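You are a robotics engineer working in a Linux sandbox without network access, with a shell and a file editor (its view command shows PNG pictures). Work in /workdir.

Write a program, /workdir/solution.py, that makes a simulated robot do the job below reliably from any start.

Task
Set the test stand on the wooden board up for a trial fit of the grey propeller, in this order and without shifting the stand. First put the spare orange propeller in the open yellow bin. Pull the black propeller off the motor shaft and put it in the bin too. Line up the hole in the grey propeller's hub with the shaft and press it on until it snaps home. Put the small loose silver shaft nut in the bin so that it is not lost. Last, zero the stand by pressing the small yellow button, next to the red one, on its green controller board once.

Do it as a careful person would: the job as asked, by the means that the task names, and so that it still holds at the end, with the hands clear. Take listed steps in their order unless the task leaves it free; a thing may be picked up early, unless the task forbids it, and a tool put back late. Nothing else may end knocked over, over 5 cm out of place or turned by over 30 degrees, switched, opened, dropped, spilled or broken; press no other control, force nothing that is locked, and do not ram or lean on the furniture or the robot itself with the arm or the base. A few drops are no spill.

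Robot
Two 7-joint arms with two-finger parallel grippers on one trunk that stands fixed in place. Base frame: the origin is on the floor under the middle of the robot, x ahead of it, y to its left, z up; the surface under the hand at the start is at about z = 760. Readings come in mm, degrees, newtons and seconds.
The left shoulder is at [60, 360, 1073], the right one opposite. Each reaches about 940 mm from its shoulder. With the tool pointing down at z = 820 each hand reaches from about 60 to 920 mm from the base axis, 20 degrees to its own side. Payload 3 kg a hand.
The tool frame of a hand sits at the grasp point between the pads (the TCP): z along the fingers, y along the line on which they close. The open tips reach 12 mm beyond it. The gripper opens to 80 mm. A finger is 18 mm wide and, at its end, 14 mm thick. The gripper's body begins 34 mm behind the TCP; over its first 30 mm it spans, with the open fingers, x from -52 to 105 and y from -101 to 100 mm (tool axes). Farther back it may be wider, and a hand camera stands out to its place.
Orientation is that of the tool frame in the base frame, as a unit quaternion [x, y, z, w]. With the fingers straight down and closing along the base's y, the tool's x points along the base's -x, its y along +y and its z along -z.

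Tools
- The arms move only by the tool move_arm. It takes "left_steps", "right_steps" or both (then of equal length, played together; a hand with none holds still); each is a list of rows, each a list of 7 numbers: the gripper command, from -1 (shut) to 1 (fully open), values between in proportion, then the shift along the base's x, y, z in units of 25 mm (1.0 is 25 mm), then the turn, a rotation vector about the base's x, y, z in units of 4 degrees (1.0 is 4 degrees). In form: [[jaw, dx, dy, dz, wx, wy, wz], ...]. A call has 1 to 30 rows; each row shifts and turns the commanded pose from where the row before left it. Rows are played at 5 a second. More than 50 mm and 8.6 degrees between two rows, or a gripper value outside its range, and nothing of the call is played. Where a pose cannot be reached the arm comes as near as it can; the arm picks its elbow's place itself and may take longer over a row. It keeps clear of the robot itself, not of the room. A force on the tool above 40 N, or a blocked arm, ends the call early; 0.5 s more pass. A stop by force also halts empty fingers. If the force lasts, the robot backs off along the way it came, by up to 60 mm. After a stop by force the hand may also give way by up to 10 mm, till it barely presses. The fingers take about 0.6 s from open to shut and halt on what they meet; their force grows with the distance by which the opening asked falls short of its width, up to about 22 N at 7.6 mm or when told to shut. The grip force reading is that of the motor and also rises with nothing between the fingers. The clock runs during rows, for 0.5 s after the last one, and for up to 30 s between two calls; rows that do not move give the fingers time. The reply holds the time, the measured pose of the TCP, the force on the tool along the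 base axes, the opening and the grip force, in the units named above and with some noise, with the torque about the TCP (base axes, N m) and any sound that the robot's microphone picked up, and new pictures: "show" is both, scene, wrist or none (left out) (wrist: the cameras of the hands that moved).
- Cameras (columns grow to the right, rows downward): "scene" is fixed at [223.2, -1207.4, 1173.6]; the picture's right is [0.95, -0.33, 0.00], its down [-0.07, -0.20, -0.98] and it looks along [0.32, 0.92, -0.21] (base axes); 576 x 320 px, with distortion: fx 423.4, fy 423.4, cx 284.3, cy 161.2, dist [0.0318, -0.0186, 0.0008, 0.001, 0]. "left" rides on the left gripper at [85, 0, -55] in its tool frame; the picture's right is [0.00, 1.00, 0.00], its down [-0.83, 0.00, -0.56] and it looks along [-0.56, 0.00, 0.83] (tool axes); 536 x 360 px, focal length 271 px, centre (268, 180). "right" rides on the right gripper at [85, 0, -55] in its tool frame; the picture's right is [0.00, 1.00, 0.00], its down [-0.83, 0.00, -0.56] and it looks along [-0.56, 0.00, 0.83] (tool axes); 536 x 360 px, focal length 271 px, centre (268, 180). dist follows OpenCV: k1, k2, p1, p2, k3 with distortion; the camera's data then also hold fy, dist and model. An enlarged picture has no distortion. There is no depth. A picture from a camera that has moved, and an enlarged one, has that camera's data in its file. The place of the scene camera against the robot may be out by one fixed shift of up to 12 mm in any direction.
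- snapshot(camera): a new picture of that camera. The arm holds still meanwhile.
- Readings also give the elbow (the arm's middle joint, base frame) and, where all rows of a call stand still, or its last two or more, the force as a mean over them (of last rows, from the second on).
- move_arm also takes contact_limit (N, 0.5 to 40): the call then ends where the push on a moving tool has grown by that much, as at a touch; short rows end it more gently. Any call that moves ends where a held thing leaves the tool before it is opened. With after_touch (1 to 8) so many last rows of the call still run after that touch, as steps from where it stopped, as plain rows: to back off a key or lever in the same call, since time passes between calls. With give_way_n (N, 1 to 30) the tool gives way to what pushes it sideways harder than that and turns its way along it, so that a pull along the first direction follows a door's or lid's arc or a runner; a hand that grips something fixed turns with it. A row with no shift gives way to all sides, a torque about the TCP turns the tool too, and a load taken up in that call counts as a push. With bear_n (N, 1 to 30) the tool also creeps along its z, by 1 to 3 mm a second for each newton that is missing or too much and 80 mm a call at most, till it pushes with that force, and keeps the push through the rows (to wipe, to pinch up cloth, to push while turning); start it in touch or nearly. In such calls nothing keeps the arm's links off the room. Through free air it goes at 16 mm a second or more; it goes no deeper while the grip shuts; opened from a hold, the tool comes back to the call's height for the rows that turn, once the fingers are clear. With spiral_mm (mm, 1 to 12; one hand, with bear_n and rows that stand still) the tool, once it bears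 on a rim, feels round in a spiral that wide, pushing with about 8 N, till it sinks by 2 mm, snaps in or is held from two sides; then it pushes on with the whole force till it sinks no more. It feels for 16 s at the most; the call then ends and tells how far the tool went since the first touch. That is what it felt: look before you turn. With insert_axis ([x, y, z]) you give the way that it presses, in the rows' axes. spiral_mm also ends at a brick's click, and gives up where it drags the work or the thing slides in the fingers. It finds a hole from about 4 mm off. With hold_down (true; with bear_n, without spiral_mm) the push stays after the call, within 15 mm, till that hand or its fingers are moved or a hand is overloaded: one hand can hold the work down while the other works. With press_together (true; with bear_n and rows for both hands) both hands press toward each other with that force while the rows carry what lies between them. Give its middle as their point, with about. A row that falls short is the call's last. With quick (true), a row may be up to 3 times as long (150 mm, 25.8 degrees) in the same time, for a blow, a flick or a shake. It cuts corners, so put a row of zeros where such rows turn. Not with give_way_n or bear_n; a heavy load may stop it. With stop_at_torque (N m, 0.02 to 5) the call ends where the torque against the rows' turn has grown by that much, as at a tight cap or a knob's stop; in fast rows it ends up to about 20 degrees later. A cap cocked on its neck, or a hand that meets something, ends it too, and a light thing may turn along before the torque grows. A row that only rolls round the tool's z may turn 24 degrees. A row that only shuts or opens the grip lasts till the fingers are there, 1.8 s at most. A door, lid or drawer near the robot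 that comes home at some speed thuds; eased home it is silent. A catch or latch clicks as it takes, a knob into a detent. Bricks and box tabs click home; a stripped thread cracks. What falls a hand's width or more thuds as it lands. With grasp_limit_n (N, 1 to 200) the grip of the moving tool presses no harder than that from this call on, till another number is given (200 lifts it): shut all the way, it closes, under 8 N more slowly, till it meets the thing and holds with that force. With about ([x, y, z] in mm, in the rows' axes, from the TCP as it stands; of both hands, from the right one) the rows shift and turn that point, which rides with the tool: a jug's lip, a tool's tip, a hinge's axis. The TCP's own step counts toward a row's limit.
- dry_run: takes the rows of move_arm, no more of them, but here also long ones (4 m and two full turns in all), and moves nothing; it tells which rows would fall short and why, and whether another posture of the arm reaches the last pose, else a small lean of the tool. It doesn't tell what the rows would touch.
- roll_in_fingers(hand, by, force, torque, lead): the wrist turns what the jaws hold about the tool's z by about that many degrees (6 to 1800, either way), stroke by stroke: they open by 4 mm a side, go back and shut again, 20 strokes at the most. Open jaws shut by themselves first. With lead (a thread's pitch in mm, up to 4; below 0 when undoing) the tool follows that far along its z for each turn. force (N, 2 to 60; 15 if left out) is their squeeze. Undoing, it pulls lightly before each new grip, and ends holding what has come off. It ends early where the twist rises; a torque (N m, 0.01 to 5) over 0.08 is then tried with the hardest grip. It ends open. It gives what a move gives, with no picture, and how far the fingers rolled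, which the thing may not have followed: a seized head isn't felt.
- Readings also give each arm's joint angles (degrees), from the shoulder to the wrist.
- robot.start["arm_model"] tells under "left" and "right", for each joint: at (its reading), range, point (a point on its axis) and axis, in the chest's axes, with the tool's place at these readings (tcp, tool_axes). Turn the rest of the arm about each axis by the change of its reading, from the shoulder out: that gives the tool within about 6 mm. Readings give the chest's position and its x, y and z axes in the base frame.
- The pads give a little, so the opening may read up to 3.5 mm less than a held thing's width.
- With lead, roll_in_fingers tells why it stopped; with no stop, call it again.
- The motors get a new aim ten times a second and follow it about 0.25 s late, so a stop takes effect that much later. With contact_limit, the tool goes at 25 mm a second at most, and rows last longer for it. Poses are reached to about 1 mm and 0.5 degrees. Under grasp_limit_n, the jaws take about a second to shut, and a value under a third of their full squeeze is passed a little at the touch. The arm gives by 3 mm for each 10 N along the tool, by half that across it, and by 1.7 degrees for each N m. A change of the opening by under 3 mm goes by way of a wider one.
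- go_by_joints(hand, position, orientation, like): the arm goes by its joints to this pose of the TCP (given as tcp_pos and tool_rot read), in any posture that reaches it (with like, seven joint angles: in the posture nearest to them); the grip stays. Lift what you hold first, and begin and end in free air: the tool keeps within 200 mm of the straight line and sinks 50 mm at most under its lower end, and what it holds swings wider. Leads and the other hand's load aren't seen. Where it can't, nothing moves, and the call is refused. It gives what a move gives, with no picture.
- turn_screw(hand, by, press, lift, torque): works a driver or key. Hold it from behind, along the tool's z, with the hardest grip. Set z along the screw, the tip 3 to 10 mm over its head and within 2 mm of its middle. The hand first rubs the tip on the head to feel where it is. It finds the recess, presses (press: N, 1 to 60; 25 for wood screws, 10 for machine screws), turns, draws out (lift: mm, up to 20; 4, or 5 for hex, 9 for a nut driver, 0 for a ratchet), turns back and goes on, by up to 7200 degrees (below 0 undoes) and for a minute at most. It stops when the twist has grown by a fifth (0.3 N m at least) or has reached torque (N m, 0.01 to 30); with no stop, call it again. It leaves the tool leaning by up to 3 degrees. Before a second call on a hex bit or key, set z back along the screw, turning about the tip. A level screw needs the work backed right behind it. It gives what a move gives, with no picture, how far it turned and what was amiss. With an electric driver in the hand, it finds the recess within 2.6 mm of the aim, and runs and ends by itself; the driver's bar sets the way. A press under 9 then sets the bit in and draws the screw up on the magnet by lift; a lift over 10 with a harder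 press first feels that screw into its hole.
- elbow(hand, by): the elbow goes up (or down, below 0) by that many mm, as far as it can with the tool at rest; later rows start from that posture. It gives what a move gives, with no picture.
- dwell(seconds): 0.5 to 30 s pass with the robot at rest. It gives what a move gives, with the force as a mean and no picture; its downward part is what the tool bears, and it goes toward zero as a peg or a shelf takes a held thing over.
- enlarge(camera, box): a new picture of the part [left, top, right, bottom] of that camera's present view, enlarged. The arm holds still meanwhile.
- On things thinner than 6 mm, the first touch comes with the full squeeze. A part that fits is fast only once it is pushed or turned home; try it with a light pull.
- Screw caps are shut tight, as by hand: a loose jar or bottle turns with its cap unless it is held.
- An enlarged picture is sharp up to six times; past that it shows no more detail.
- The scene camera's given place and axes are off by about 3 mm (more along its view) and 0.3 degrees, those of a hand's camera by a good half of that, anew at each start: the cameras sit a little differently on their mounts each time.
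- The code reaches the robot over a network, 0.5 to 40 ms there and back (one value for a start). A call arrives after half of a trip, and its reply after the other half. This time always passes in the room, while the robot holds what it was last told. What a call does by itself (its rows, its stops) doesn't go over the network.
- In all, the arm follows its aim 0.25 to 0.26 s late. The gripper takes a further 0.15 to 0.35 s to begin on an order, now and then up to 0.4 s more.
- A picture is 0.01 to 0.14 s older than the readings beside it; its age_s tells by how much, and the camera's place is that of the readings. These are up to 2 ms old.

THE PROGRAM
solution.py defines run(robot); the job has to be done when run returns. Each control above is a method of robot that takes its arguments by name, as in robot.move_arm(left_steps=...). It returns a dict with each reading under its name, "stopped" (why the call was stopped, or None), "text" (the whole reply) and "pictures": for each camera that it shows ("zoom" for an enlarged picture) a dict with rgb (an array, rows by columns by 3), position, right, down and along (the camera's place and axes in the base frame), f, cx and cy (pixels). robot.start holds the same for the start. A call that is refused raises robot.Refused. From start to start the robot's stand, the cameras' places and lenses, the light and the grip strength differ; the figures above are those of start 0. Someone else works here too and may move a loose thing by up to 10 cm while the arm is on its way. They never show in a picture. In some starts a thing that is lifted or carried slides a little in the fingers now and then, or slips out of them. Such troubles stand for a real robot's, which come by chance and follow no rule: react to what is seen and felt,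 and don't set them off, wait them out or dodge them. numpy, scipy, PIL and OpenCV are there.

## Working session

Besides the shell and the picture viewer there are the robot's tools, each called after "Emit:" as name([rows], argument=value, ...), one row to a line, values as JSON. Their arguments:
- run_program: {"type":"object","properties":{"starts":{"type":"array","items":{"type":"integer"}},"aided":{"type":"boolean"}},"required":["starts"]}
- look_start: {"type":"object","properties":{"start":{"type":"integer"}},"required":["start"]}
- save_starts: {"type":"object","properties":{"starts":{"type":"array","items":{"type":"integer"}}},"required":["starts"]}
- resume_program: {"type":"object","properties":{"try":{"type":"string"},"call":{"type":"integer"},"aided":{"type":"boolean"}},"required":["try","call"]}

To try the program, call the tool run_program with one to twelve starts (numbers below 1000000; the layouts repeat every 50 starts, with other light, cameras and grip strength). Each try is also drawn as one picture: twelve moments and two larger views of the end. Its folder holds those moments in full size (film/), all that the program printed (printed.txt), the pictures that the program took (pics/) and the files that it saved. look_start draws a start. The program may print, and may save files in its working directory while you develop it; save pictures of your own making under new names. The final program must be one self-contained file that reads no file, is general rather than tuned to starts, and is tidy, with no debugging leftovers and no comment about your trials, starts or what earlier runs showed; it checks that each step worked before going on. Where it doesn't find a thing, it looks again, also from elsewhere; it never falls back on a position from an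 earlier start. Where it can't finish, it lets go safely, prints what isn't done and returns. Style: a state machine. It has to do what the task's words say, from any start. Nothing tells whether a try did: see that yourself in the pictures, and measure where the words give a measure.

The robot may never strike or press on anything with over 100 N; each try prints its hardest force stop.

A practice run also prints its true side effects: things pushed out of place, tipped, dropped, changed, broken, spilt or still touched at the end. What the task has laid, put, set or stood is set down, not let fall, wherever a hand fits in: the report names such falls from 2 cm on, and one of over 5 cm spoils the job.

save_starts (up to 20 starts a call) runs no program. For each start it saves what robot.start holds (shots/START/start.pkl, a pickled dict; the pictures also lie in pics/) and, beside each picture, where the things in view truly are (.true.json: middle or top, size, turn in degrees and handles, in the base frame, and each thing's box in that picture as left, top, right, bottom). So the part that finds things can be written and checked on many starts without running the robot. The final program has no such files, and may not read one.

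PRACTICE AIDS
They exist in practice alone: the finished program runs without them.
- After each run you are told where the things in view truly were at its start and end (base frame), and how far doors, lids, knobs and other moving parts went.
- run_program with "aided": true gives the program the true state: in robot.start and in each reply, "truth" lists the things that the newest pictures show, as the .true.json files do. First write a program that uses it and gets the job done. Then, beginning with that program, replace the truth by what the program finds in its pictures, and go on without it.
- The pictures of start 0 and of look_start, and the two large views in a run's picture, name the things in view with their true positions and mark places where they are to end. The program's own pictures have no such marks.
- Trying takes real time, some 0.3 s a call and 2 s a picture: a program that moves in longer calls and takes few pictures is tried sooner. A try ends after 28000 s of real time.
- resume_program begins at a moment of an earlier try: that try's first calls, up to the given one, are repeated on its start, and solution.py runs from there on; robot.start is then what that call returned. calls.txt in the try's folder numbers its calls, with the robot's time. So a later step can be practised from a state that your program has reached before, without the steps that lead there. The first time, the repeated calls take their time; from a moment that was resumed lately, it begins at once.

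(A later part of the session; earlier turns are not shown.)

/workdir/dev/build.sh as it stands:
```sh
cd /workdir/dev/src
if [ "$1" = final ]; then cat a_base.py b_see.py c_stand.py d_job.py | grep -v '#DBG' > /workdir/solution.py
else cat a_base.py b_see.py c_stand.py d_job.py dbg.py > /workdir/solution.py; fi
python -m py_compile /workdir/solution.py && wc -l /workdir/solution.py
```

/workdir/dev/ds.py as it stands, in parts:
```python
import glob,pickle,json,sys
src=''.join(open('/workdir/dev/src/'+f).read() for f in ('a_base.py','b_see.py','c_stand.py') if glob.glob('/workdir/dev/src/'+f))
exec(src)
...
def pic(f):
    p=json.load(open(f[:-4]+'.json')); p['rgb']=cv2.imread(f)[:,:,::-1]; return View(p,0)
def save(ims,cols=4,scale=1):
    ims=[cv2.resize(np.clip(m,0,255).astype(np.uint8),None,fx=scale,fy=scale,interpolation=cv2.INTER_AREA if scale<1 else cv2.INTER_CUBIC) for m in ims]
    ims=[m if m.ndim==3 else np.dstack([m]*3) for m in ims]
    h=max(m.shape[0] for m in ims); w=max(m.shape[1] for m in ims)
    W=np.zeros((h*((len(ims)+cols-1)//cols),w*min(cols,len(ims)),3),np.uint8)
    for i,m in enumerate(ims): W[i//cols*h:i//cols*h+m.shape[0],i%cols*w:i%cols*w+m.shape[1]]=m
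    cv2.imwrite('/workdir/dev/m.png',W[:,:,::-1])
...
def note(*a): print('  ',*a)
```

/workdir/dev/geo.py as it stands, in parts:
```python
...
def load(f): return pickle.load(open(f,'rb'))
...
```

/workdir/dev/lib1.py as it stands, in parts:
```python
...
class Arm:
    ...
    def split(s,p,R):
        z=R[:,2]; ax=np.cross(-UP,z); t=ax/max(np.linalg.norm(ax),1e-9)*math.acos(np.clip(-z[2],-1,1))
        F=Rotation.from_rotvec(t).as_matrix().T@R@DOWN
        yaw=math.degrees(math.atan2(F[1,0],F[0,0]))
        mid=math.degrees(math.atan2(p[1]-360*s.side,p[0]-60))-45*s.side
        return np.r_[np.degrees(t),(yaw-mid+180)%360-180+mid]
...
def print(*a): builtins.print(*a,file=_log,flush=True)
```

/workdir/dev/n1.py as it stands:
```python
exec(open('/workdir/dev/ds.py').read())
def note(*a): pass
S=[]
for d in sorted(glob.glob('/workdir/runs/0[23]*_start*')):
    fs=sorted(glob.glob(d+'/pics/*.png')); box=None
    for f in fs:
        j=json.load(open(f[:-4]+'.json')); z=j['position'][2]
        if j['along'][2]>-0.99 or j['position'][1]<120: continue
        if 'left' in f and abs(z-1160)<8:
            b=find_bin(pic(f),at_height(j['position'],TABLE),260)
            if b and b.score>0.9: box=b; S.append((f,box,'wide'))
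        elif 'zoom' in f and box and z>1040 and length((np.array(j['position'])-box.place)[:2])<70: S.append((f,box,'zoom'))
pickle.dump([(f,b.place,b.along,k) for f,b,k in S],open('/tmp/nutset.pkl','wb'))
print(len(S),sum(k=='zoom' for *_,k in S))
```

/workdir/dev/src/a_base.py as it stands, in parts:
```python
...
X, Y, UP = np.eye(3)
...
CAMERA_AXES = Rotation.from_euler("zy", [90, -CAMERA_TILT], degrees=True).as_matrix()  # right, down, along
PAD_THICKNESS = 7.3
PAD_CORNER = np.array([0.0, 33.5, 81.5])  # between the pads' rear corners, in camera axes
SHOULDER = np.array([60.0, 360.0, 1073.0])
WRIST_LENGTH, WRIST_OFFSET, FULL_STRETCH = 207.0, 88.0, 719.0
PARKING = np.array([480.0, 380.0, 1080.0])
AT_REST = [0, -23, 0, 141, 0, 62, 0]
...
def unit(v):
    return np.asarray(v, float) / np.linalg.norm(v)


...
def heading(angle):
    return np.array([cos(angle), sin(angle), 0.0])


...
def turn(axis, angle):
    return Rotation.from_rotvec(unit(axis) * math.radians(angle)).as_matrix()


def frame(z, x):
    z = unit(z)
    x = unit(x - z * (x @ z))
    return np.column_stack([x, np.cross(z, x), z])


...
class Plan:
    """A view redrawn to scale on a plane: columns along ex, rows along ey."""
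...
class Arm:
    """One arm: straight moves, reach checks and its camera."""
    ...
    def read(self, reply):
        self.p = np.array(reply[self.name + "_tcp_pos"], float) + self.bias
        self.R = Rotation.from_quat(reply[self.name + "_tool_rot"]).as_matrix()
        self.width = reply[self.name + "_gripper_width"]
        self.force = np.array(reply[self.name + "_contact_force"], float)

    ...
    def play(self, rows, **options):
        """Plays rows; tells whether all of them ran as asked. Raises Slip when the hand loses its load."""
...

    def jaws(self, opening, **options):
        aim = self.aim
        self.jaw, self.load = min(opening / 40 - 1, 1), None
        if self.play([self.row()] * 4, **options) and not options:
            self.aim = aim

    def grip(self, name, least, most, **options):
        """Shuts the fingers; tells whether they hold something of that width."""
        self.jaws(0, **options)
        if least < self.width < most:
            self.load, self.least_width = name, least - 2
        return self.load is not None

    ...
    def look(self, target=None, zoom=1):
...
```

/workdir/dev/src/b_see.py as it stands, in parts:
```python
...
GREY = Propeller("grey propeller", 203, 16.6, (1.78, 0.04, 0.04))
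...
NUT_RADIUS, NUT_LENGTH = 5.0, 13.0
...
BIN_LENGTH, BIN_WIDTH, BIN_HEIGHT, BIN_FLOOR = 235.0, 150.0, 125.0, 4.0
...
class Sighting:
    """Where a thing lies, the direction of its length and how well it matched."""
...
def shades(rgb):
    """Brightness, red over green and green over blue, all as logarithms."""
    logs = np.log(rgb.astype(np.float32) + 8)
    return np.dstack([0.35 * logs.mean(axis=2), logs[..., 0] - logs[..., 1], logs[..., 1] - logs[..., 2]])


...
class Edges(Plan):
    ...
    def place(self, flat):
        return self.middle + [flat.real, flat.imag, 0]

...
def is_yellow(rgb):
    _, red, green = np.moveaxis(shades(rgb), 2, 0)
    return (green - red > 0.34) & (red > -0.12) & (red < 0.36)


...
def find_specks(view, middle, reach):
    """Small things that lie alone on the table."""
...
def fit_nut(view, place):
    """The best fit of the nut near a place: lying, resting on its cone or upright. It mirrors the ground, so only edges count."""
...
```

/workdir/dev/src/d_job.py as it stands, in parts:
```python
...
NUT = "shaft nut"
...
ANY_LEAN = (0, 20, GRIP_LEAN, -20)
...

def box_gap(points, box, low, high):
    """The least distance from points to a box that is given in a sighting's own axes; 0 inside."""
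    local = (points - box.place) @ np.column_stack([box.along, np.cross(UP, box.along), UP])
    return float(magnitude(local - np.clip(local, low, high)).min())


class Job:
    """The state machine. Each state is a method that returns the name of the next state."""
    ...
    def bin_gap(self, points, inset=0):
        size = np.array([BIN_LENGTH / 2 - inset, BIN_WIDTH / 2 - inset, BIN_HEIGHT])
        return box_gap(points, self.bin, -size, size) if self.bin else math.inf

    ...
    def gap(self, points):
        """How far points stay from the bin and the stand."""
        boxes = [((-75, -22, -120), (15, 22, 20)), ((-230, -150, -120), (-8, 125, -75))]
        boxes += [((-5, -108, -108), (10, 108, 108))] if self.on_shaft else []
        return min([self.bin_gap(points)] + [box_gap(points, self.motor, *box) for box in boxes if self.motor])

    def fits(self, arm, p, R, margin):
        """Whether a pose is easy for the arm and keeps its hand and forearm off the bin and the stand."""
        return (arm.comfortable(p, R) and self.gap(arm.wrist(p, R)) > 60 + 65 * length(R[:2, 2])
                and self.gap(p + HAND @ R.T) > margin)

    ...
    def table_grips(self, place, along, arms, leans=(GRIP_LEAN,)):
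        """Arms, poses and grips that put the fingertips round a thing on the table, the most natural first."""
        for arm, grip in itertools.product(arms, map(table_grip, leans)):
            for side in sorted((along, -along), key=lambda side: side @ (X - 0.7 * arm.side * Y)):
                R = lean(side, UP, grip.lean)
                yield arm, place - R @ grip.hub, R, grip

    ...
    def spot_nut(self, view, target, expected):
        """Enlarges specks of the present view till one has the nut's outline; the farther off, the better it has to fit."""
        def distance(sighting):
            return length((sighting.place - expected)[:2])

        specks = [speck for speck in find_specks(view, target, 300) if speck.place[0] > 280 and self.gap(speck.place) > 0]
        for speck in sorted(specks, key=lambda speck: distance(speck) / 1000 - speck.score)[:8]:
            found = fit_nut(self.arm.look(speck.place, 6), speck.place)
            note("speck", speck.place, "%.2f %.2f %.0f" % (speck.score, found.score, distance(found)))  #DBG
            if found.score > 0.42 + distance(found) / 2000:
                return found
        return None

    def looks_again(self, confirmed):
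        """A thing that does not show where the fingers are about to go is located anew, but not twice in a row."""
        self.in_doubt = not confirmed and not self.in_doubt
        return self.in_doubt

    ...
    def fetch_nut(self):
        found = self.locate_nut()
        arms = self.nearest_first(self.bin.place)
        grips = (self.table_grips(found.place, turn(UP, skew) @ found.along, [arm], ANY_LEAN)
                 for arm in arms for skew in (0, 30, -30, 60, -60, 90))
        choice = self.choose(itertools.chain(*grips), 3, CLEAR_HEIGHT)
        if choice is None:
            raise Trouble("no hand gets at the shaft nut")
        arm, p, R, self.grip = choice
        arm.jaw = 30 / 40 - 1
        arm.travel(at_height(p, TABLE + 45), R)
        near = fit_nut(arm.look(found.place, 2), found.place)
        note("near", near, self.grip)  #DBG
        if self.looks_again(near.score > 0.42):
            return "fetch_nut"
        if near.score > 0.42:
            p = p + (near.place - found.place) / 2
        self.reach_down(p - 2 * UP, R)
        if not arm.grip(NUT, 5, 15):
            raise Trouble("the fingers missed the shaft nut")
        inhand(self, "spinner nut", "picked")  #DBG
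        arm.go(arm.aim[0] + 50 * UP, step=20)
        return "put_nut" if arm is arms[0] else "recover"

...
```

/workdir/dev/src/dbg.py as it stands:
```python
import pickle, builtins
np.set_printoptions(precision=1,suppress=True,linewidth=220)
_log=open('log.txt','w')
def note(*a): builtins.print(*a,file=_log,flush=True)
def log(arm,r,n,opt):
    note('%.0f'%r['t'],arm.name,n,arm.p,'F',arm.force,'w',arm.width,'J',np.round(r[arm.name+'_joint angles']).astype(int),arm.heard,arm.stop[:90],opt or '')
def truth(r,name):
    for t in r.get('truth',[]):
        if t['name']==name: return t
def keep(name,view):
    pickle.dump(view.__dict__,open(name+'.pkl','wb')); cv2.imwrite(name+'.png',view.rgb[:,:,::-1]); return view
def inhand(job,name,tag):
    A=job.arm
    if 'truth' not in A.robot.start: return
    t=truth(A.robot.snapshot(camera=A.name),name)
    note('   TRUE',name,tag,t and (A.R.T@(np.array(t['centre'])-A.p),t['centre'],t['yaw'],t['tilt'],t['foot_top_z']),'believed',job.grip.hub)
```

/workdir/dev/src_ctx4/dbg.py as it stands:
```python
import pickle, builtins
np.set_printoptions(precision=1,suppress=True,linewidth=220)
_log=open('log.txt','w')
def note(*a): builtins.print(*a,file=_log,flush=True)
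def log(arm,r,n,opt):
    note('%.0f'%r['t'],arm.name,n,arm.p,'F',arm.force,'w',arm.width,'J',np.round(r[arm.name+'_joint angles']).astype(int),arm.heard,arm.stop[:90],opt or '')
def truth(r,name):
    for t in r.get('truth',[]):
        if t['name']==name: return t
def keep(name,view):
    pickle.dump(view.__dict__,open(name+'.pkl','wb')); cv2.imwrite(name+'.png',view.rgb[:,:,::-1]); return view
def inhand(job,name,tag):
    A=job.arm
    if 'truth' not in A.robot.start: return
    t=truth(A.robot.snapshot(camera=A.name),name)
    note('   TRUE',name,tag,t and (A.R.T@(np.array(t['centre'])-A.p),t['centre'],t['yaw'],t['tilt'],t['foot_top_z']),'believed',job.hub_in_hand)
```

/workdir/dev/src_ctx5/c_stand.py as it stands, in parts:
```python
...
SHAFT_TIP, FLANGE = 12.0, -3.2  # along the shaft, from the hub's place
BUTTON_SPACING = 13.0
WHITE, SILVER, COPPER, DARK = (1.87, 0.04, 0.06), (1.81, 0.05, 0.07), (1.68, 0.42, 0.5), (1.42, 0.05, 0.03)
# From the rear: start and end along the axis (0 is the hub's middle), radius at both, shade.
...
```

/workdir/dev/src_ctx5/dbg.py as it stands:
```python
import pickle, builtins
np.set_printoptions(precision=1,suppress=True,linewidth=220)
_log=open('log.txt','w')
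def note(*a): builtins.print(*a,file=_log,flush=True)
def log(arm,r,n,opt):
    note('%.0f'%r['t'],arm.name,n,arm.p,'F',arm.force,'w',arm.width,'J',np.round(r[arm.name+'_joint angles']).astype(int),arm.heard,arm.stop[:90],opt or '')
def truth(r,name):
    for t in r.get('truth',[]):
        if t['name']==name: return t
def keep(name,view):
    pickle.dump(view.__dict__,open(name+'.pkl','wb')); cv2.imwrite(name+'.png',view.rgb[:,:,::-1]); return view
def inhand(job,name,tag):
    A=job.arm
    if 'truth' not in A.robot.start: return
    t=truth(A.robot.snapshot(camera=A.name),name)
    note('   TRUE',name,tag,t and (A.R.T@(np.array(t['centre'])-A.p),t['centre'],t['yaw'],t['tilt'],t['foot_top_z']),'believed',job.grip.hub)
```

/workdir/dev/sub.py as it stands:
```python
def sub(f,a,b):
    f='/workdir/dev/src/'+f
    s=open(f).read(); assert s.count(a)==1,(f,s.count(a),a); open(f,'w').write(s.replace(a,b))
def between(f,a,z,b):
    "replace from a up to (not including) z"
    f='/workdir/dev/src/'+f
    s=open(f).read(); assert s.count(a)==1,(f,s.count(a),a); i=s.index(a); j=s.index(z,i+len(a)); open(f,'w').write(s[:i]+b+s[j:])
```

```bash
cd /workdir; grep -n 'options' dev/src/*.py | cut -c1-150; grep -n '\.jaws(\|\.grip(' dev/src/d_job.py | cut -c1-120; cat > /tmp/e.py <<'EOF'
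exec(open('/workdir/dev/sub.py').read())
sub('a_base.py','PARKING = np.array([480.0, 380.0, 1080.0])','PARKING = np.array([460.0, 540.0, 1080.0])')
between('a_base.py','    def jaws(self, opening','        if least < self.width','''    def jaws(self, opening, force=FULL_GRIP):
        aim = self.aim
        self.jaw, self.load = min(opening / 40 - 1, 1), None
        if self.play([self.row()] * 4, grasp_limit_n=force):
            self.aim = aim

    def grip(self, name, least, most, force=FULL_GRIP):
        """Shuts the fingers; tells whether they hold something of that width."""
        self.jaws(0, force)
''')
sub('a_base.py','PAD_THICKNESS = 7.3\n','PAD_THICKNESS = 7.3\nFULL_GRIP = 200\n')
sub('d_job.py','arm.grip(NUT, 5, 15)','arm.grip(NUT, 5, 15, force=8)')
between('d_job.py','def box_gap(','    return float(','''def box_gap(points, origin, axes, low, high):
    """The least distance from points to a box that is given in its own axes; 0 inside."""
    local = (points - origin) @ axes
''')
sub('d_job.py','box_gap(points, self.bin, -size, size)','box_gap(points, self.bin.place, frame(UP, self.bin.along), -size, size)')
between('d_job.py','        boxes = [((-75','    def fits(','''        gaps = [self.bin_gap(points)]
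        if self.motor:
            gaps += [box_gap(points, self.motor.place, frame(UP, self.motor.along), *box) for box in STAND_BOXES]
        if self.motor and self.on_shaft:
            blade, width = (UP, 108) if self.blade is None else (self.blade, 15)
            gaps += [box_gap(points, self.motor.place, frame(blade, self.motor.along), (-5, -width, -108), (10, width, 108))]
        return min(gaps)

''')
sub('c_stand.py','BUTTON_SPACING = 13.0\n','''STAND_BOXES = [((-75, -22, -120), (15, 22, 20)), ((-230, -150, -120), (-8, 125, -75))]  # the motor's post, the board
BUTTON_SPACING = 13.0
''')
between('d_job.py','        specks = [speck for speck in find_specks','    def looks_again','''        specks = [speck for speck in find_specks(view, target, 300) if speck.place[0] > 280 and self.gap(speck.place) > 0]
        best, least = None, 0.42
        for speck in sorted(specks, key=lambda speck: distance(speck) / 1000 - speck.score)[:8]:
            found = fit_nut(self.arm.look(speck.place, 6), speck.place)
            note("speck", speck.place, "%.2f %.2f %.0f" % (speck.score, found.score, distance(found)))  #DBG
            if found.score - distance(found) / 2000 > least:
                best, least = found, found.score - distance(found) / 2000
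            if least > 0.52:
                break
        return best

''')
EOF
python /tmp/e.py; cat > dev/cover.py <<'EOF'
exec(open('/workdir/dev/ds.py').read()); exec(open('/workdir/dev/src/d_job.py').read())
def mkjob(off):
    j=Job.__new__(Job); j.arms=[]
    for s in (1,-1):
        a=Arm.__new__(Arm); a.side=s; a.shoulder=SHOULDER*[1,s,1]; a.load=None; j.arms.append(a)
    j.bin=Sighting(np.array([550,180,760.])+off,X,1); j.motor=Sighting(np.array([811.3,-97.3,874.7])+off,heading(136.5),1)
    j.on_shaft=GREY; j.blade=unit(UP+heading(46.5)); return j
EOF
cat > /tmp/v.py <<'EOF'
exec(open('/workdir/dev/cover.py').read())
rng=np.random.default_rng(0)
for off in ([0,0,0],[-100,50,0]):
  j=mkjob(np.array(off,float))
  for skews,leans in (((0,30,-30,60,-60,90),ANY_LEAN),):
    print(off)
    for x in range(780,500,-20):
        row=''
        for y in range(220,-360,-20):
            P=np.array([x,y,766.])+off; along=heading(rng.uniform(0,360)); ch='#' if j.gap(P)==0 else '.'
            if ch=='.':
              for k,arm in enumerate(j.arms):
                if any(j.fits(a,p,R,3) for skew in skews for a,p,R,g in j.table_grips(P,turn(UP,skew)@along,[arm],leans)): ch='Lr'[k]; break
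            row+=ch
        print(x,row)
EOF
time python /tmp/v.py
```

```text
dev/src/a_base.py:229:    def play(self, rows, **options):
dev/src/a_base.py:233:            reply = self.robot.move_arm(**{self.name + "_steps": rows[first:first + 30]}, **options)
dev/src/a_base.py:238:            log(self, reply, len(rows), options)  #DBG
dev/src/a_base.py:246:    def follow(self, poses, step=40, **options):
dev/src/a_base.py:250:        if self.play(sum(rows, []) + [self.row()], **options):
dev/src/a_base.py:256:            return self.follow(poses[nearest:], step, **options)
dev/src/a_base.py:257:        if "contact_limit" not in options or "reach" in self.stop:
dev/src/a_base.py:261:    def go(self, p, R=None, step=40, **options):
dev/src/a_base.py:262:        return self.follow([(np.asarray(p, float), self.aim[1] if R is None else R)], step, **options)
dev/src/a_base.py:295:    def settle(self, p, R=None, step=40, within=0.9, **options):
dev/src/a_base.py:299:            if not self.go(p, R, step, **options):
dev/src/a_base.py:306:    def jaws(self, opening, **options):
dev/src/a_base.py:309:        if self.play([self.row()] * 4, **options) and not options:
dev/src/a_base.py:312:    def grip(self, name, least, most, **options):
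dev/src/a_base.py:314:        self.jaws(0, **options)
dev/src/dbg.py:2:np.set_printoptions(precision=1,suppress=True,linewidth=220)
309:        if not arm.grip(kind.name, 11.5, 15.5):
342:        if not arm.grip(self.kind.name, 0.6, 24):
350:        arm.jaws(20)
388:        if not taker.grip(self.kind.name, 0.6, 16):
390:        giver.jaws(32)
407:        arm.jaws(14)
470:        if not arm.grip(BLACK.name, 11, 15.5):
497:        arm.jaws(32)
538:        if not arm.grip(NUT, 5, 15):
554:        arm.jaws(20)
640:            arm.jaws(max(arm.width, 24))
661:        arm.jaws(32)
[0, 0, 0]
780 LLLLLLLLLLLrrL.....####.rrrrr
760 LLLLLLLLLLLLLLL.....###rrrrrr
740 LLLLLLLLLLLLLLLLL....#.rrrrrr
720 LLLLLLLLLLLLLLLLLLLLLrrrrrrrr
700 .......LLLLLLLLLLLLLLLLrrrrrr
680 ........LLLLLLLLLLLLLLLLLrrrr
660 ######..rLLLLLLLLLLLLLLLLLrrr
640 ######..rLLLLLLLLLLLLLLLLLLrr
620 ######..rLLLLLLLLLLLLLLLLLLLr
600 ######..rLLLLLLLLLLLLLLLLLLLr
580 ######..rLLLLLLLLLLLLLLLLLLLL
560 ######..rLLLLLLLLLLLLLLLLLLLL
540 ######..rrLLLLLLLLLLLLLLLLLLL
520 ######..rrLLLLLLLLLLLLLLLLLLL
[-100, 50, 0]
780 LLLLLLLLLLLLLL.....####..rrrr
760 LLLLLLLLLLLLLLL.....###.rrrrr
740 LLLLLLLLLLLLLLLL.....#.LLLLLr
720 LLLLLLLLLLLLLLLLLLLLL.LLLLLLL
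700 .......LLLLLLLLLLLLLLLLLLLLLL
680 ........LLLLLLLLLLLLLLLLLLLLL
660 ######..rLLLLLLLLLLLLLLLLLLLL
640 ######..rLLLLLLLLLLLLLLLLLLLL
620 ######..LLLLLLLLLLLLLLLLLLLLL
600 ######..rLLLLLLLLLLLLLLLLLLLL
580 ######..rLLLLLLLLLLLLLLLLLLLL
560 ######..rrLLLLLLLLLLLLLLLLLLL
540 ######..rLLLLLLLLLLLLLLLLLLLL
520 ######..rLLLLLLLLLLLLLLLLLLLL
real	0m19.397s
user	0m19.512s
sys	0m0.084s
```

```bash
cd /workdir; bash dev/build.sh
```

```text
1564 /workdir/solution.py
```

Emit:
run_program(starts=[12,24,25,26,27,28], aided=true)

```text
start 12: the program ran to its end; ended at 338 s after 190 calls; force stops 0; side effects: none; picture: runs/042_start12/film.png
truly, at the start (base frame, mm): orange propeller middle [550.0, -270.0, 765.0], turned -90.0 degrees; parts bin middle [550.0, 180.0, 822.0], turned -90.0 degrees; motor bell middle [827.0, -113.0, 874.0], turned to 0.0 degrees (shut 0.0, open 360.0); black propeller middle [811.0, -97.0, 874.0], turned -134.0 degrees; spinner nut middle [643.0, -170.0, 765.0], turned -90.0 degrees; marker pen middle [460.0, -450.0, 769.0], turned -90.0 degrees; grey propeller middle [580.0, -50.0, 765.0], turned 0.0 degrees; 4 mm hex key middle [730.0, -465.0, 762.0], turned -70.0 degrees; small screw middle [783.0, -491.0, 762.0], turned -70.0 degrees
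truly, at the end (base frame, mm): orange propeller middle [566.0, 168.0, 769.0], turned 38.0 degrees; parts bin middle [550.0, 180.0, 822.0], turned -90.0 degrees; motor bell middle [827.0, -113.0, 874.0], turned to -3.4 degrees (shut 0.0, open 360.0); black propeller middle [538.0, 199.0, 769.0], turned -110.0 degrees; spinner nut middle [551.0, 242.0, 769.0], turned 173.0 degrees; zero button middle [910.0, -233.0, 785.0], slid to -0.0 (shut 0.0, open 1.0); marker pen middle [460.0, -450.0, 769.0], turned -90.0 degrees; 4 mm hex key middle [730.0, -465.0, 762.0], turned -70.0 degrees; small battery middle [785.0, -580.0, 778.0], turned 178.0 degrees
truly, parts that move: motor bell turns from 0 (shut) to 360 (open) degrees: 0 at the start, -3.4 to 0 on the way, -3.4 at the end; zero button slides from 0 (shut) to 1 (open) mm: -0 at the start, -0 to -0 on the way, -0 at the end; record button slides from 0 (shut) to 1 (open) mm: -0 at the start, -0 to -0 on the way, -0 at the end
All steps are done.

start 24: the program ran to its end; ended at 298 s after 187 calls; force stops 0; side effects: orange propeller was let fall 4 cm into its place; picture: runs/042_start24/film.png
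truly, at the start (base frame, mm): orange propeller middle [500.0, -270.0, 765.0], turned -90.0 degrees; parts bin middle [500.0, 180.0, 822.0], turned -90.0 degrees; motor bell middle [777.0, -113.0, 874.0], turned to 0.0 degrees (shut 0.0, open 360.0); black propeller middle [761.0, -97.0, 874.0], turned -134.0 degrees; spinner nut middle [593.0, -170.0, 765.0], turned -90.0 degrees; marker pen middle [410.0, -450.0, 769.0], turned -90.0 degrees; pliers middle [735.0, 217.0, 768.0], turned -8.0 degrees; 4 mm hex key middle [680.0, -465.0, 762.0], turned -70.0 degrees; plug adapter middle [731.0, 347.0, 764.0], turned -75.0 degrees; grey propeller middle [530.0, -50.0, 765.0], turned 0.0 degrees; small screw middle [733.0, -491.0, 762.0], turned -70.0 degrees; big battery middle [780.0, -230.0, 781.0], turned 148.0 degrees
truly, at the end (base frame, mm): orange propeller middle [521.0, 167.0, 769.0], turned 35.0 degrees; parts bin middle [500.0, 180.0, 822.0], turned -90.0 degrees; motor bell middle [777.0, -113.0, 874.0], turned to -0.4 degrees (shut 0.0, open 360.0); black propeller middle [488.0, 199.0, 772.0], turned -132.0 degrees; spinner nut middle [500.0, 241.0, 769.0], turned 174.0 degrees; zero button middle [860.0, -233.0, 785.0], slid to -0.0 (shut 0.0, open 1.0); marker pen middle [410.0, -450.0, 769.0], turned -90.0 degrees; 4 mm hex key middle [680.0, -465.0, 762.0], turned -70.0 degrees; small battery middle [735.0, -580.0, 778.0], turned 178.0 degrees; small screw middle [733.0, -491.0, 762.0], turned -70.0 degrees; cell key middle [719.0, -712.0, 783.0], slid to -0.0 (shut 0.0, open 2.0); cell checker middle [732.0, -710.0, 773.0], turned -82.0 degrees
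truly, parts that move: motor bell turns from 0 (shut) to 360 (open) degrees: 0 at the start, -0.4 to 0 on the way, -0.4 at the end; cell key slides from 0 (shut) to 2 (open) mm: -0 at the start, -0 to -0 on the way, -0 at the end; zero button slides from 0 (shut) to 1 (open) mm: -0 at the start, -0 to -0 on the way, -0 at the end; record button slides from 0 (shut) to 1 (open) mm: -0 at the start, -0 to -0 on the way, -0 at the end
All steps are done.

start 25: the program ran to its end; ended at 317 s after 203 calls; force stops 0; side effects: orange propeller was let fall 4 cm into its place; picture: runs/042_start25/film.png
truly, at the start (base frame, mm): orange propeller middle [500.0, -220.0, 765.0], turned -90.0 degrees; parts bin middle [500.0, 230.0, 822.0], turned -90.0 degrees; motor bell middle [777.0, -63.0, 874.0], turned to 0.0 degrees (shut 0.0, open 360.0); black propeller middle [761.0, -47.0, 874.0], turned -134.0 degrees; spinner nut middle [593.0, -120.0, 765.0], turned -90.0 degrees; pliers middle [735.0, 267.0, 768.0], turned -8.0 degrees; 4 mm hex key middle [680.0, -415.0, 762.0], turned -70.0 degrees; plug adapter middle [731.0, 396.0, 764.0], turned -75.0 degrees
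truly, at the end (base frame, mm): orange propeller middle [523.0, 218.0, 769.0], turned 35.0 degrees; parts bin middle [500.0, 229.0, 822.0], turned -90.0 degrees; motor bell middle [777.0, -63.0, 874.0], turned to -0.6 degrees (shut 0.0, open 360.0); black propeller middle [491.0, 241.0, 769.0], turned 162.0 degrees; spinner nut middle [502.0, 290.0, 769.0], turned 159.0 degrees; zero button middle [860.0, -183.0, 785.0], slid to -0.0 (shut 0.0, open 1.0); marker pen middle [410.0, -400.0, 769.0], turned -90.0 degrees; 4 mm hex key middle [680.0, -415.0, 762.0], turned -70.0 degrees; small battery middle [735.0, -530.0, 778.0], turned 178.0 degrees; cell key middle [719.0, -662.0, 783.0], slid to -0.0 (shut 0.0, open 2.0); solder reel middle [705.0, 685.0, 779.0], turned -90.0 degrees; cell checker middle [732.0, -661.0, 773.0], turned -82.0 degrees
truly, parts that move: motor bell turns from 0 (shut) to 360 (open) degrees: 0 at the start, -0.8 to 0 on the way, -0.6 at the end; cell key slides from 0 (shut) to 2 (open) mm: -0 at the start, -0 to -0 on the way, -0 at the end; zero button slides from 0 (shut) to 1 (open) mm: -0 at the start, -0 to -0 on the way, -0 at the end; record button slides from 0 (shut) to 1 (open) mm: -0 at the start, -0 to -0 on the way, -0 at the end
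All steps are done.

start 26: the program ran to its end; ended at 328 s after 196 calls; force stops 0; side effects: none; picture: runs/042_start26/film.png
truly, at the start (base frame, mm): orange propeller middle [500.0, -270.0, 765.0], turned -90.0 degrees; parts bin middle [500.0, 180.0, 822.0], turned -90.0 degrees; motor bell middle [777.0, -113.0, 874.0], turned to 0.0 degrees (shut 0.0, open 360.0); black propeller middle [761.0, -97.0, 874.0], turned -134.0 degrees; spinner nut middle [593.0, -170.0, 765.0], turned -90.0 degrees; marker pen middle [410.0, -450.0, 769.0], turned -90.0 degrees
truly, at the end (base frame, mm): orange propeller middle [482.0, 143.0, 769.0], turned 18.0 degrees; parts bin middle [500.0, 180.0, 822.0], turned -90.0 degrees; motor bell middle [777.0, -113.0, 874.0], turned to 9.1 degrees (shut 0.0, open 360.0); black propeller middle [488.0, 187.0, 769.0], turned 169.0 degrees; spinner nut middle [505.0, 240.0, 769.0], turned -179.0 degrees; zero button middle [860.0, -233.0, 785.0], slid to -0.0 (shut 0.0, open 1.0); marker pen middle [410.0, -450.0, 769.0], turned -90.0 degrees; 4 mm hex key middle [680.0, -465.0, 762.0], turned -70.0 degrees; solder reel middle [705.0, 635.0, 779.0], turned -90.0 degrees; small battery middle [735.0, -580.0, 778.0], turned 178.0 degrees; cell key middle [719.0, -712.0, 783.0], slid to -0.0 (shut 0.0, open 2.0); cell checker middle [732.0, -710.0, 773.0], turned -82.0 degrees
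truly, parts that move: motor bell turns from 0 (shut) to 360 (open) degrees: 0 at the start, -0.8 to 9.1 on the way, 9.1 at the end; cell key slides from 0 (shut) to 2 (open) mm: -0 at the start, -0 to -0 on the way, -0 at the end; zero button slides from 0 (shut) to 1 (open) mm: -0 at the start, -0 to -0 on the way, -0 at the end; record button slides from 0 (shut) to 1 (open) mm: -0 at the start, -0 to -0 on the way, -0 at the end
lay_in_bin: the orange propeller slipped out of the fingers
All steps are done.

start 27: the program ran to its end; ended at 346 s after 216 calls; force stops 0; side effects: none; picture: runs/042_start27/film.png
truly, at the start (base frame, mm): orange propeller middle [550.0, -220.0, 765.0], turned -90.0 degrees; parts bin middle [550.0, 230.0, 822.0], turned -90.0 degrees; motor bell middle [827.0, -63.0, 874.0], turned to 0.0 degrees (shut 0.0, open 360.0); black propeller middle [811.0, -47.0, 874.0], turned -134.0 degrees; spinner nut middle [643.0, -120.0, 765.0], turned -90.0 degrees; marker pen middle [460.0, -400.0, 769.0], turned -90.0 degrees
truly, at the end (base frame, mm): orange propeller middle [569.0, 220.0, 769.0], turned 30.0 degrees; parts bin middle [548.0, 229.0, 822.0], turned -90.0 degrees; motor bell middle [827.0, -63.0, 874.0], turned to -1.1 degrees (shut 0.0, open 360.0); black propeller middle [539.0, 232.0, 769.0], turned 161.0 degrees; spinner nut middle [546.0, 291.0, 769.0], turned -153.0 degrees; zero button middle [912.0, -182.0, 785.0], slid to -0.0 (shut 0.0, open 1.0); marker pen middle [460.0, -400.0, 769.0], turned -90.0 degrees; 4 mm hex key middle [730.0, -415.0, 762.0], turned -70.0 degrees; small battery middle [785.0, -530.0, 778.0], turned 178.0 degrees; solder reel middle [755.0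, 685.0, 779.0], turned -90.0 degrees; cell key middle [769.0, -662.0, 783.0], slid to -0.0 (shut 0.0, open 2.0)
truly, parts that move: motor bell turns from 0 (shut) to 360 (open) degrees: 0 at the start, -1.1 to 0 on the way, -1.1 at the end; cell key slides from 0 (shut) to 2 (open) mm: -0 at the start, -0 to -0 on the way, -0 at the end; zero button slides from 0 (shut) to 1 (open) mm: -0 at the start, -0 to -0 on the way, -0 at the end; record button slides from 0 (shut) to 1 (open) mm: -0 at the start, -0 to -0 on the way, -0 at the end
hand_over: the orange propeller slipped out of the fingers
All steps are done.

start 28: the program ran to its end; ended at 692 s after 763 calls; force stops 0; side effects: none; picture: runs/042_start28/film.png
truly, at the start (base frame, mm): orange propeller middle [500.0, -220.0, 765.0], turned -90.0 degrees; parts bin middle [500.0, 230.0, 822.0], turned -90.0 degrees; motor bell middle [777.0, -63.0, 874.0], turned to 0.0 degrees (shut 0.0, open 360.0); black propeller middle [761.0, -47.0, 874.0], turned -134.0 degrees; spinner nut middle [593.0, -120.0, 765.0], turned -90.0 degrees; 4 mm hex key middle [680.0, -415.0, 762.0], turned -70.0 degrees; marker pen middle [410.0, -400.0, 769.0], turned -90.0 degrees; grey propeller middle [530.0, 0.0, 765.0], turned 0.0 degrees; big battery middle [780.0, -180.0, 781.0], turned 148.0 degrees; pliers middle [735.0, 267.0, 768.0], turned -8.0 degrees; logger's USB plug middle [807.0, -399.0, 764.0], turned 96.0 degrees; small battery middle [735.0, -530.0, 778.0], turned 178.0 degrees; balance wire middle [868.0, -217.0, 780.0]
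truly, at the end (base frame, mm): orange propeller middle [518.0, 221.0, 769.0], turned 33.0 degrees; parts bin middle [498.0, 229.0, 822.0], turned -90.0 degrees; motor bell middle [777.0, -63.0, 874.0], turned to 9.5 degrees (shut 0.0, open 360.0); black propeller middle [487.0, 235.0, 769.0], turned 161.0 degrees; marker pen middle [410.0, -400.0, 769.0], turned -90.0 degrees; 4 mm hex key middle [680.0, -415.0, 762.0], turned -70.0 degrees; small battery middle [735.0, -530.0, 778.0], turned 178.0 degrees; cell key middle [719.0, -662.0, 783.0], slid to -0.0 (shut 0.0, open 2.0); solder reel middle [705.0, 685.0, 779.0], turned -90.0 degrees; cell checker middle [732.0, -661.0, 773.0], turned -82.0 degrees; plug adapter middle [731.0, 396.0, 764.0], turned -75.0 degrees
truly, parts that move: motor bell turns from 0 (shut) to 360 (open) degrees: 0 at the start, -0.6 to 9.5 on the way, 9.5 at the end; cell key slides from 0 (shut) to 2 (open) mm: -0 at the start, -0 to -0 on the way, -0 at the end; zero button slides from 0 (shut) to 1 (open) mm: -0 at the start, -0 to -0 on the way, -0 at the end
fetch_nut: the fingers did not meet the table where it should be
fetch_nut: the fingers did not meet the table where it should be
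fetch_nut: the fingers missed the shaft nut
Not done: the shaft nut is not in the bin; the stand is not zeroed
```

```bash
cd /workdir; awk '/>>>> fetch_nut/{f=1} f' runs/042_start28/log.txt | sed 's/Sighting//g; s/array//g; s/place=//g; s/along=//g; s/np.float..//g; s/score=//g; s/  */ /g; s/J \[[^]]*\]//' | grep -v '^parked' | cut -c1-130 | head -90; grep -E '^(\{|speck)' runs/042_start28/log.txt | head -3 | cut -c1-600
```

```text
>>>> fetch_nut
234 left 5 [ 719. 27.5 1079.6] F [ 1. 0.7 -0.6] w 32.1  
240 right 15 [ 633. -118.8 1086.1] F [ 0.7 -0.7 0.8] w 13.9  
speck [ 596.4 -121. 765. ] 0.44 0.54 2
241 right 1 [ 633. -119. 1086.1] F [ 0.6 0.5 -0.6] w 13.9  
250 left 25 [ 590.9 -120. 805.4] F [-0.5 -0.9 -0.3] w 29.9  
near (([ 592.8, -119.8, 766. ]), ([-1., 0., 0.]), (0.6330453502408159)) Grip(hub=([-0., 0., 8.]), lean=0)
251 left 3 [ 592.9 -120. 781.2] F [ 0. -0.1 0.3] w 29.9  
252 left 2 [ 592.6 -120.8 780.7] F [ 0.7 -0.2 0.2] w 29.9  
254 left 10 [ 591.6 -120.5 772.5] F [-0.8 0. 0. ] w 29.9  stopped in row 7 (left hand): the force on the tool changed by as much a
255 left 2 [ 591.6 -120.5 772.5] F [-1.1 0.3 0.7] w 29.9  
256 left 2 [ 591.7 -120.5 773.6] F [0.4 0.5 0. ] w 29.9  
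259 left 4 [ 591.7 -120.5 773.5] F [-0.1 -0.1 -0.4] w 9.6  {'grasp_limit_n': 8}
 TRUE spinner nut picked (([0.8, 0.3, 8.5]), [591.0, -120.0, 765.0], -110.0, 91, [758.0, 772.0]) believed [-0. 0. 8.]
260 left 4 [ 591.8 -120.4 823.7] F [-0.2 -0.6 0.7] w 9.6  
>>>> put_nut
265 left 19 [494.6 278.5 976.6] F [-0.4 -1.3 -0.3] w 9.6  
bin misfit 0.031042128603104215 0.019955654101995565
271 left 39 [496. 279.3 827.7] F [-0.2 0.2 0. ] w 9.6  {'contact_limit': 4}
274 left 39 [495. 279.5 787.4] F [0.6 1.4 0.4] w 9.6  {'contact_limit': 4}
 TRUE spinner nut down (([2.2, 1. , 8.2]), [496.0, 286.0, 782.0], -161.0, 56, [772.0, 791.0]) believed [-0. 0. 8.]
275 left 4 [495. 279.4 787.4] F [0.3 0.9 0. ] w 19.9  {'grasp_limit_n': 200}
278 left 12 [496. 279.7 938.5] F [-0.7 0.8 -0.5] w 19.9  
>>>> check_nut
283 left 21 [ 534.1 230.5 1067.1] F [-0.4 0. -0.1] w 19.9  
bin (([494.5, 229. , 760. ]), ([ 1., -0., 0.]), 0.9799996948242188)
speck [(0.032, 47, -7), (0.03, 44, -62)]
nut in bin (np.False_, True)
285 left 5 [ 533.8 281.7 1088.1] F [-0.3 0.3 -0.2] w 19.9  
speck [338. 303.5 765. ] 0.22 0.46 156
speck [655. 305.5 765. ] 0.18 0.36 155
speck [656. 112.5 765. ] 0.21 0.33 227
speck [341. 110.5 765. ] 0.19 0.56 219
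speck [655. 164.5 765. ] 0.08 0.40 199
speck [763. 290.5 765. ] 0.13 0.42 270
speck [756. 256.5 765. ] 0.10 0.52 268
speck [296. 389.5 765. ] 0.05 0.28 232
>>>> fetch_nut
288 left 4 [ 534.3 278.5 1086.8] F [ 0.5 0.4 -0.7] w 19.9  
speck [651. 304.5 765. ] 0.24 0.37 156
speck [337. 304.5 765. ] 0.24 0.44 151
speck [656. 113.5 765. ] 0.21 0.36 227
speck [340. 110.5 765. ] 0.16 0.50 219
speck [668. 301.5 765. ] 0.07 0.39 176
speck [760. 293.5 765. ] 0.16 0.36 270
speck [655. 159.5 765. ] 0.06 0.39 200
speck [757. 255.5 765. ] 0.11 0.51 267
290 left 1 [ 534.3 278.5 1086.8] F [ 0.6 -1.1 0.3] w 19.9  
295 right 13 [ 620.6 -181.2 1086.2] F [-0.2 0. 0.8] w 13.9  
speck [812. 10. 765.] 0.32 0.33 419
speck [311. -53. 765.] 0.13 0.29 375
speck [ 790. -394. 765.] 0.41 0.53 740
speck [ 620. -101. 765.] 0.05 0.24 403
speck [ 319. -182. 765.] 0.14 0.38 489
speck [ 417. -337. 765.] 0.26 0.47 626
speck [ 402. -339. 765.] 0.27 0.40 625
speck [ 346. -198. 765.] 0.08 0.37 505
297 right 1 [ 620.8 -181.3 1086.2] F [-0.3 0.4 0.1] w 13.9  
303 left 13 [ 619.6 180.4 1085.4] F [-0.1 -0.6 -0.5] w 19.9  
speck [617. 345. 765.] 0.26 0.37 135
speck [616. 156. 765.] 0.24 0.35 172
speck [718. 410. 765.] 0.28 0.39 259
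speck [724. 385. 765.] 0.24 0.38 260
speck [316. 52. 765.] 0.24 0.39 285
speck [732. 373. 765.] 0.19 0.53 260
speck [746. 306. 765.] 0.18 0.32 247
speck [651. 267. 765.] 0.08 0.41 163
306 left 1 [ 619.3 180.5 1085.4] F [ 0.8 -0.5 0.2] w 19.9  
311 right 9 [ 619. -449.3 1087.5] F [0. 0.9 0.3] w 13.9  
speck [ 412. -333. 765.] 0.32 0.40 620
speck [ 772. -437. 765.] 0.43 0.34 771
speck [ 731. -443. 765.] 0.33 0.35 759
speck [ 678. -227. 765.] 0.06 0.19 537
speck [ 749. -346. 765.] 0.16 0.23 673
speck [ 418. -422. 765.] 0.17 0.41 713
speck [ 317. -351. 765.] 0.12 0.38 655
speck [ 413. -466. 765.] 0.19 0.37 743
313 right 1 [ 618.8 -449.3 1087.3] F [-0.3 0.5 0.5] w 13.9  
318 left 9 [ 619.1 449.2 1087.3] F [-0.8 -0.6 0.1] w 19.9  
speck [730. 424. 765.] 0.33 0.29 269
speck [842. 423. 765.] 0.40 0.29 376
speck [797. 464. 765.] 0.35 0.55 350
speck [350. 282. 765.] 0.13 0.30 137
speck [346. 369. 765.] 0.13 0.36 168
speck [656. 308. 765.] 0.08 0.39 160
speck [651. 267. 765.] 0.07 0.43 165
speck [714. 703. 765.] 0.22 0.44 478
320 left 1 [ 619.1 449.3 1087.3] F [-1. 0. -0.3] w 19.9  
326 right 13 [ 440.9 -177.6 1085.9] F [-0.6 0.3 0.3] w 13.9  
speck [639. -2. 765.] 0.12 0.31 314
speck [ 594. -121.  765.] 0.43 0.54 61
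speck [ 499. -221.  765.] 0.33 0.48 89
speck [ 701. -150.  765.] 0.24 0.36 123
```

```bash
cd /workdir; cat > /tmp/v.py <<'EOF'
exec(open('/workdir/dev/ds.py').read())
calls=open('/workdir/runs/042_start28/calls.txt').read().splitlines()
fs=sorted(glob.glob('/workdir/runs/042_start28/pics/*.png'))
T=[(f,pic(f)) for f in fs if 'zoom' in f and 150<int(f.split('/')[-1][:3])<260]
k=[i for i,(f,v) in enumerate(T) if abs(v.origin[2]-1160)<8 and v.origin[1]>150][0]
view=T[k][1]; print(T[k][0])
box=Sighting(np.array([494.5,229,760]),X,1)
plan = Plan(view, box.place + (BIN_FLOOR + NUT_RADIUS) * UP, BIN_LENGTH / 2, 0.5, box.along, np.cross(UP, box.along))
shade=shades(plan.rgb)
m=plan.seen & ((shade[..., 0] < 1.52) | ~is_yellow(plan.rgb))
save([plan.rgb[70:-70],m[70:-70]*255,T[k+4][1].rgb],3,0.8)
EOF
python /tmp/v.py
```

```text
/workdir/runs/042_start28/pics/201_zoom.png
```

View /workdir/dev/m.png

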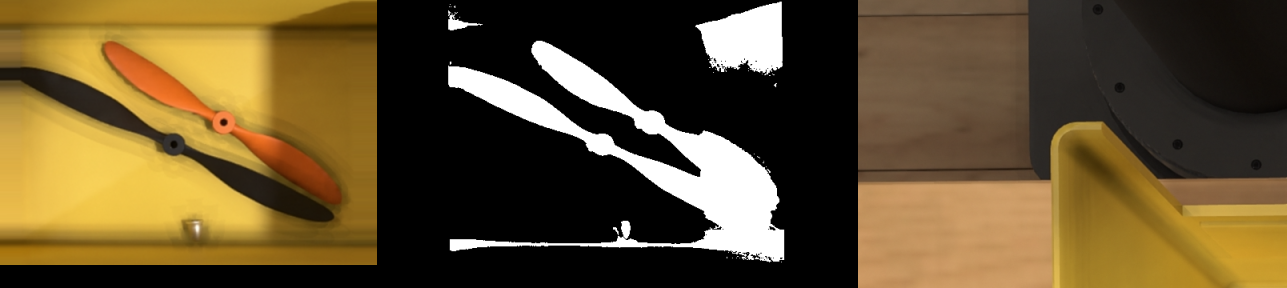

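```bash
cd /workdir; awk '/>>>> check_nut/{f=1} f' runs/042_start28/log.txt | sed 's/Sighting//g; s/array//g; s/place=//g; s/along=//g; s/np.float..//g; s/score=//g; s/  */ /g; s/J \[[^]]*\]//' | grep -E '^(near|TROUBLE|>>>)' | cut -c1-130
```

```text
>>>> check_nut
>>>> fetch_nut
near (([291.2, 356.2, 766. ]), ([ 0.3, -0.9, 0. ]), (0.21651360383769316)) Grip(hub=([-2.9, 0. , 9.4]), lean=20)
>>>> fetch_nut
near (([299. , 175.2, 766. ]), ([ 0.3, -0.9, 0. ]), (0.15922450771022903)) Grip(hub=([-0., 0., 8.]), lean=0)
TROUBLE the fingers did not meet the table where it should be
>>>> recover
>>>> fetch_nut
near (([297., 181., 766.]), ([0.2, 1. , 0. ]), (0.16087670291510145)) Grip(hub=([-0., 0., 8.]), lean=0)
>>>> fetch_nut
near (([297.4, 177.4, 766. ]), ([ 0.2, -1. , 0. ]), (0.19179199918957524)) Grip(hub=([-0., 0., 8.]), lean=0)
TROUBLE the fingers did not meet the table where it should be
>>>> recover
>>>> fetch_nut
near (([297.2, 44.6, 766. ]), ([ 0.2, -1. , 0. ]), (0.1423173585550396)) Grip(hub=([-0., 0., 8.]), lean=0)
>>>> fetch_nut
near (([338. , -34.2, 766. ]), ([-0.9, 0.3, 0. ]), (0.29082272352848454)) Grip(hub=([-0., 0., 8.]), lean=0)
TROUBLE the fingers missed the shaft nut
>>>> recover
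>>>> fetch_nut
near (([297.2, -40.2, 766. ]), ([ 0.5, -0.9, 0. ]), (0.16417357674432836)) Grip(hub=([-0., 0., 8.]), lean=0)
```

```bash
cd /workdir; sed -i "s#runs/0\[23\]\*_start\*#runs/0[234]*_start*#" dev/n1.py; python dev/n1.py; cat > /tmp/v.py <<'EOF'
exec(open('/workdir/dev/ds.py').read())
def note(*a): pass
for f,p,a,k in pickle.load(open('/tmp/nutset.pkl','rb')):
    if k!='zoom': continue
    v=pic(f)
    if not 600<v.f<760: continue
    sp=[s for s in find_specks(v,p,140) if abs(s.place[0]-p[0])<100 and abs(s.place[1]-p[1])<74]
    print(f[14:].replace('/pics',''),' | '.join('%d,%d %.2f %.2f'%(*(s.place-p)[:2],s.score,fit_nut(v,s.place).score) for s in sp[:4]),' AT %.2f'%max(fit_nut(v,p+[x,60,0]).score for x in (-8,8)))
EOF
python /tmp/v.py
```

```text
236 41
034_start10/235_zoom.png 91,-45 0.25 0.32 | -3,61 0.17 0.43 | -48,-63 0.14 0.30 | -8,11 0.13 0.44  AT 0.43
034_start3/226_zoom.png 27,-28 0.20 0.37 | -2,60 0.13 0.42 | -95,-41 0.10 0.27 | -54,-62 0.07 0.26  AT 0.42
034_start8/238_zoom.png -2,63 0.34 0.52 | -10,13 0.26 0.42 | 88,64 0.17 0.41 | 97,38 0.16 0.35  AT 0.51
034_start9/211_zoom.png 83,67 0.18 0.37 | -1,62 0.16 0.39 | -13,17 0.15 0.43 | -56,-65 0.15 0.30  AT 0.42
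037_start0/279_zoom.png 7,63 0.29 0.62 | 48,-31 0.06 0.20  AT 0.59
037_start2/290_zoom.png -10,62 0.30 0.52 | 24,-30 0.14 0.37 | -55,-63 0.07 0.34  AT 0.46
037_start3/356_zoom.png 7,63 0.29 0.56 | 54,-33 0.05 0.25  AT 0.62
038_start0/472_zoom.png 20,-18 0.19 0.43 | -64,-45 0.08 0.37  AT 0.17
038_start0/513_zoom.png 20,-18 0.20 0.42 | -64,-45 0.07 0.31  AT 0.18
038_start0/549_zoom.png 19,-18 0.22 0.40 | -64,-44 0.07 0.35  AT 0.16
038_start0/591_zoom.png 20,-18 0.25 0.43 | -64,-45 0.08 0.27  AT 0.17
038_start1/426_zoom.png 11,-3 0.35 0.43 | -89,-45 0.23 0.40 | 54,-65 0.12 0.36  AT 0.15
039_start11/200_zoom.png -8,65 0.34 0.51 | 85,65 0.21 0.40 | 10,-6 0.08 0.45  AT 0.51
039_start13/183_zoom.png -5,63 0.28 0.56 | -10,2 0.26 0.44 | 92,44 0.24 0.42 | 26,-28 0.16 0.46  AT 0.56
039_start14/182_zoom.png 85,61 0.20 0.37 | -15,1 0.17 0.40 | 24,-4 0.16 0.44 | 9,9 0.09 0.49  AT 0.42
042_start12/205_zoom.png 88,67 0.24 0.38 | -11,20 0.16 0.41 | 1,65 0.15 0.36 | -54,-65 0.15 0.29  AT 0.40
042_start24/195_zoom.png 95,40 0.21 0.30 | -51,-64 0.19 0.35 | -3,64 0.10 0.41 | 88,70 0.08 0.29  AT 0.40
042_start25/209_zoom.png 2,62 0.27 0.49 | -8,12 0.25 0.38 | 96,41 0.14 0.31 | 90,61 0.13 0.38  AT 0.47
042_start26/207_zoom.png -11,7 0.31 0.43 | 6,65 0.31 0.45 | 70,-11 0.30 0.47 | 82,67 0.23 0.46  AT 0.47
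042_start27/232_zoom.png 0,61 0.24 0.45 | 99,37 0.12 0.36 | 53,-35 0.06 0.24  AT 0.42
042_start28/201_zoom.png 6,63 0.40 0.52 | 54,-65 0.18 0.35 | -52,-57 0.13 0.27 | 22,-9 0.11 0.40  AT 0.54
```

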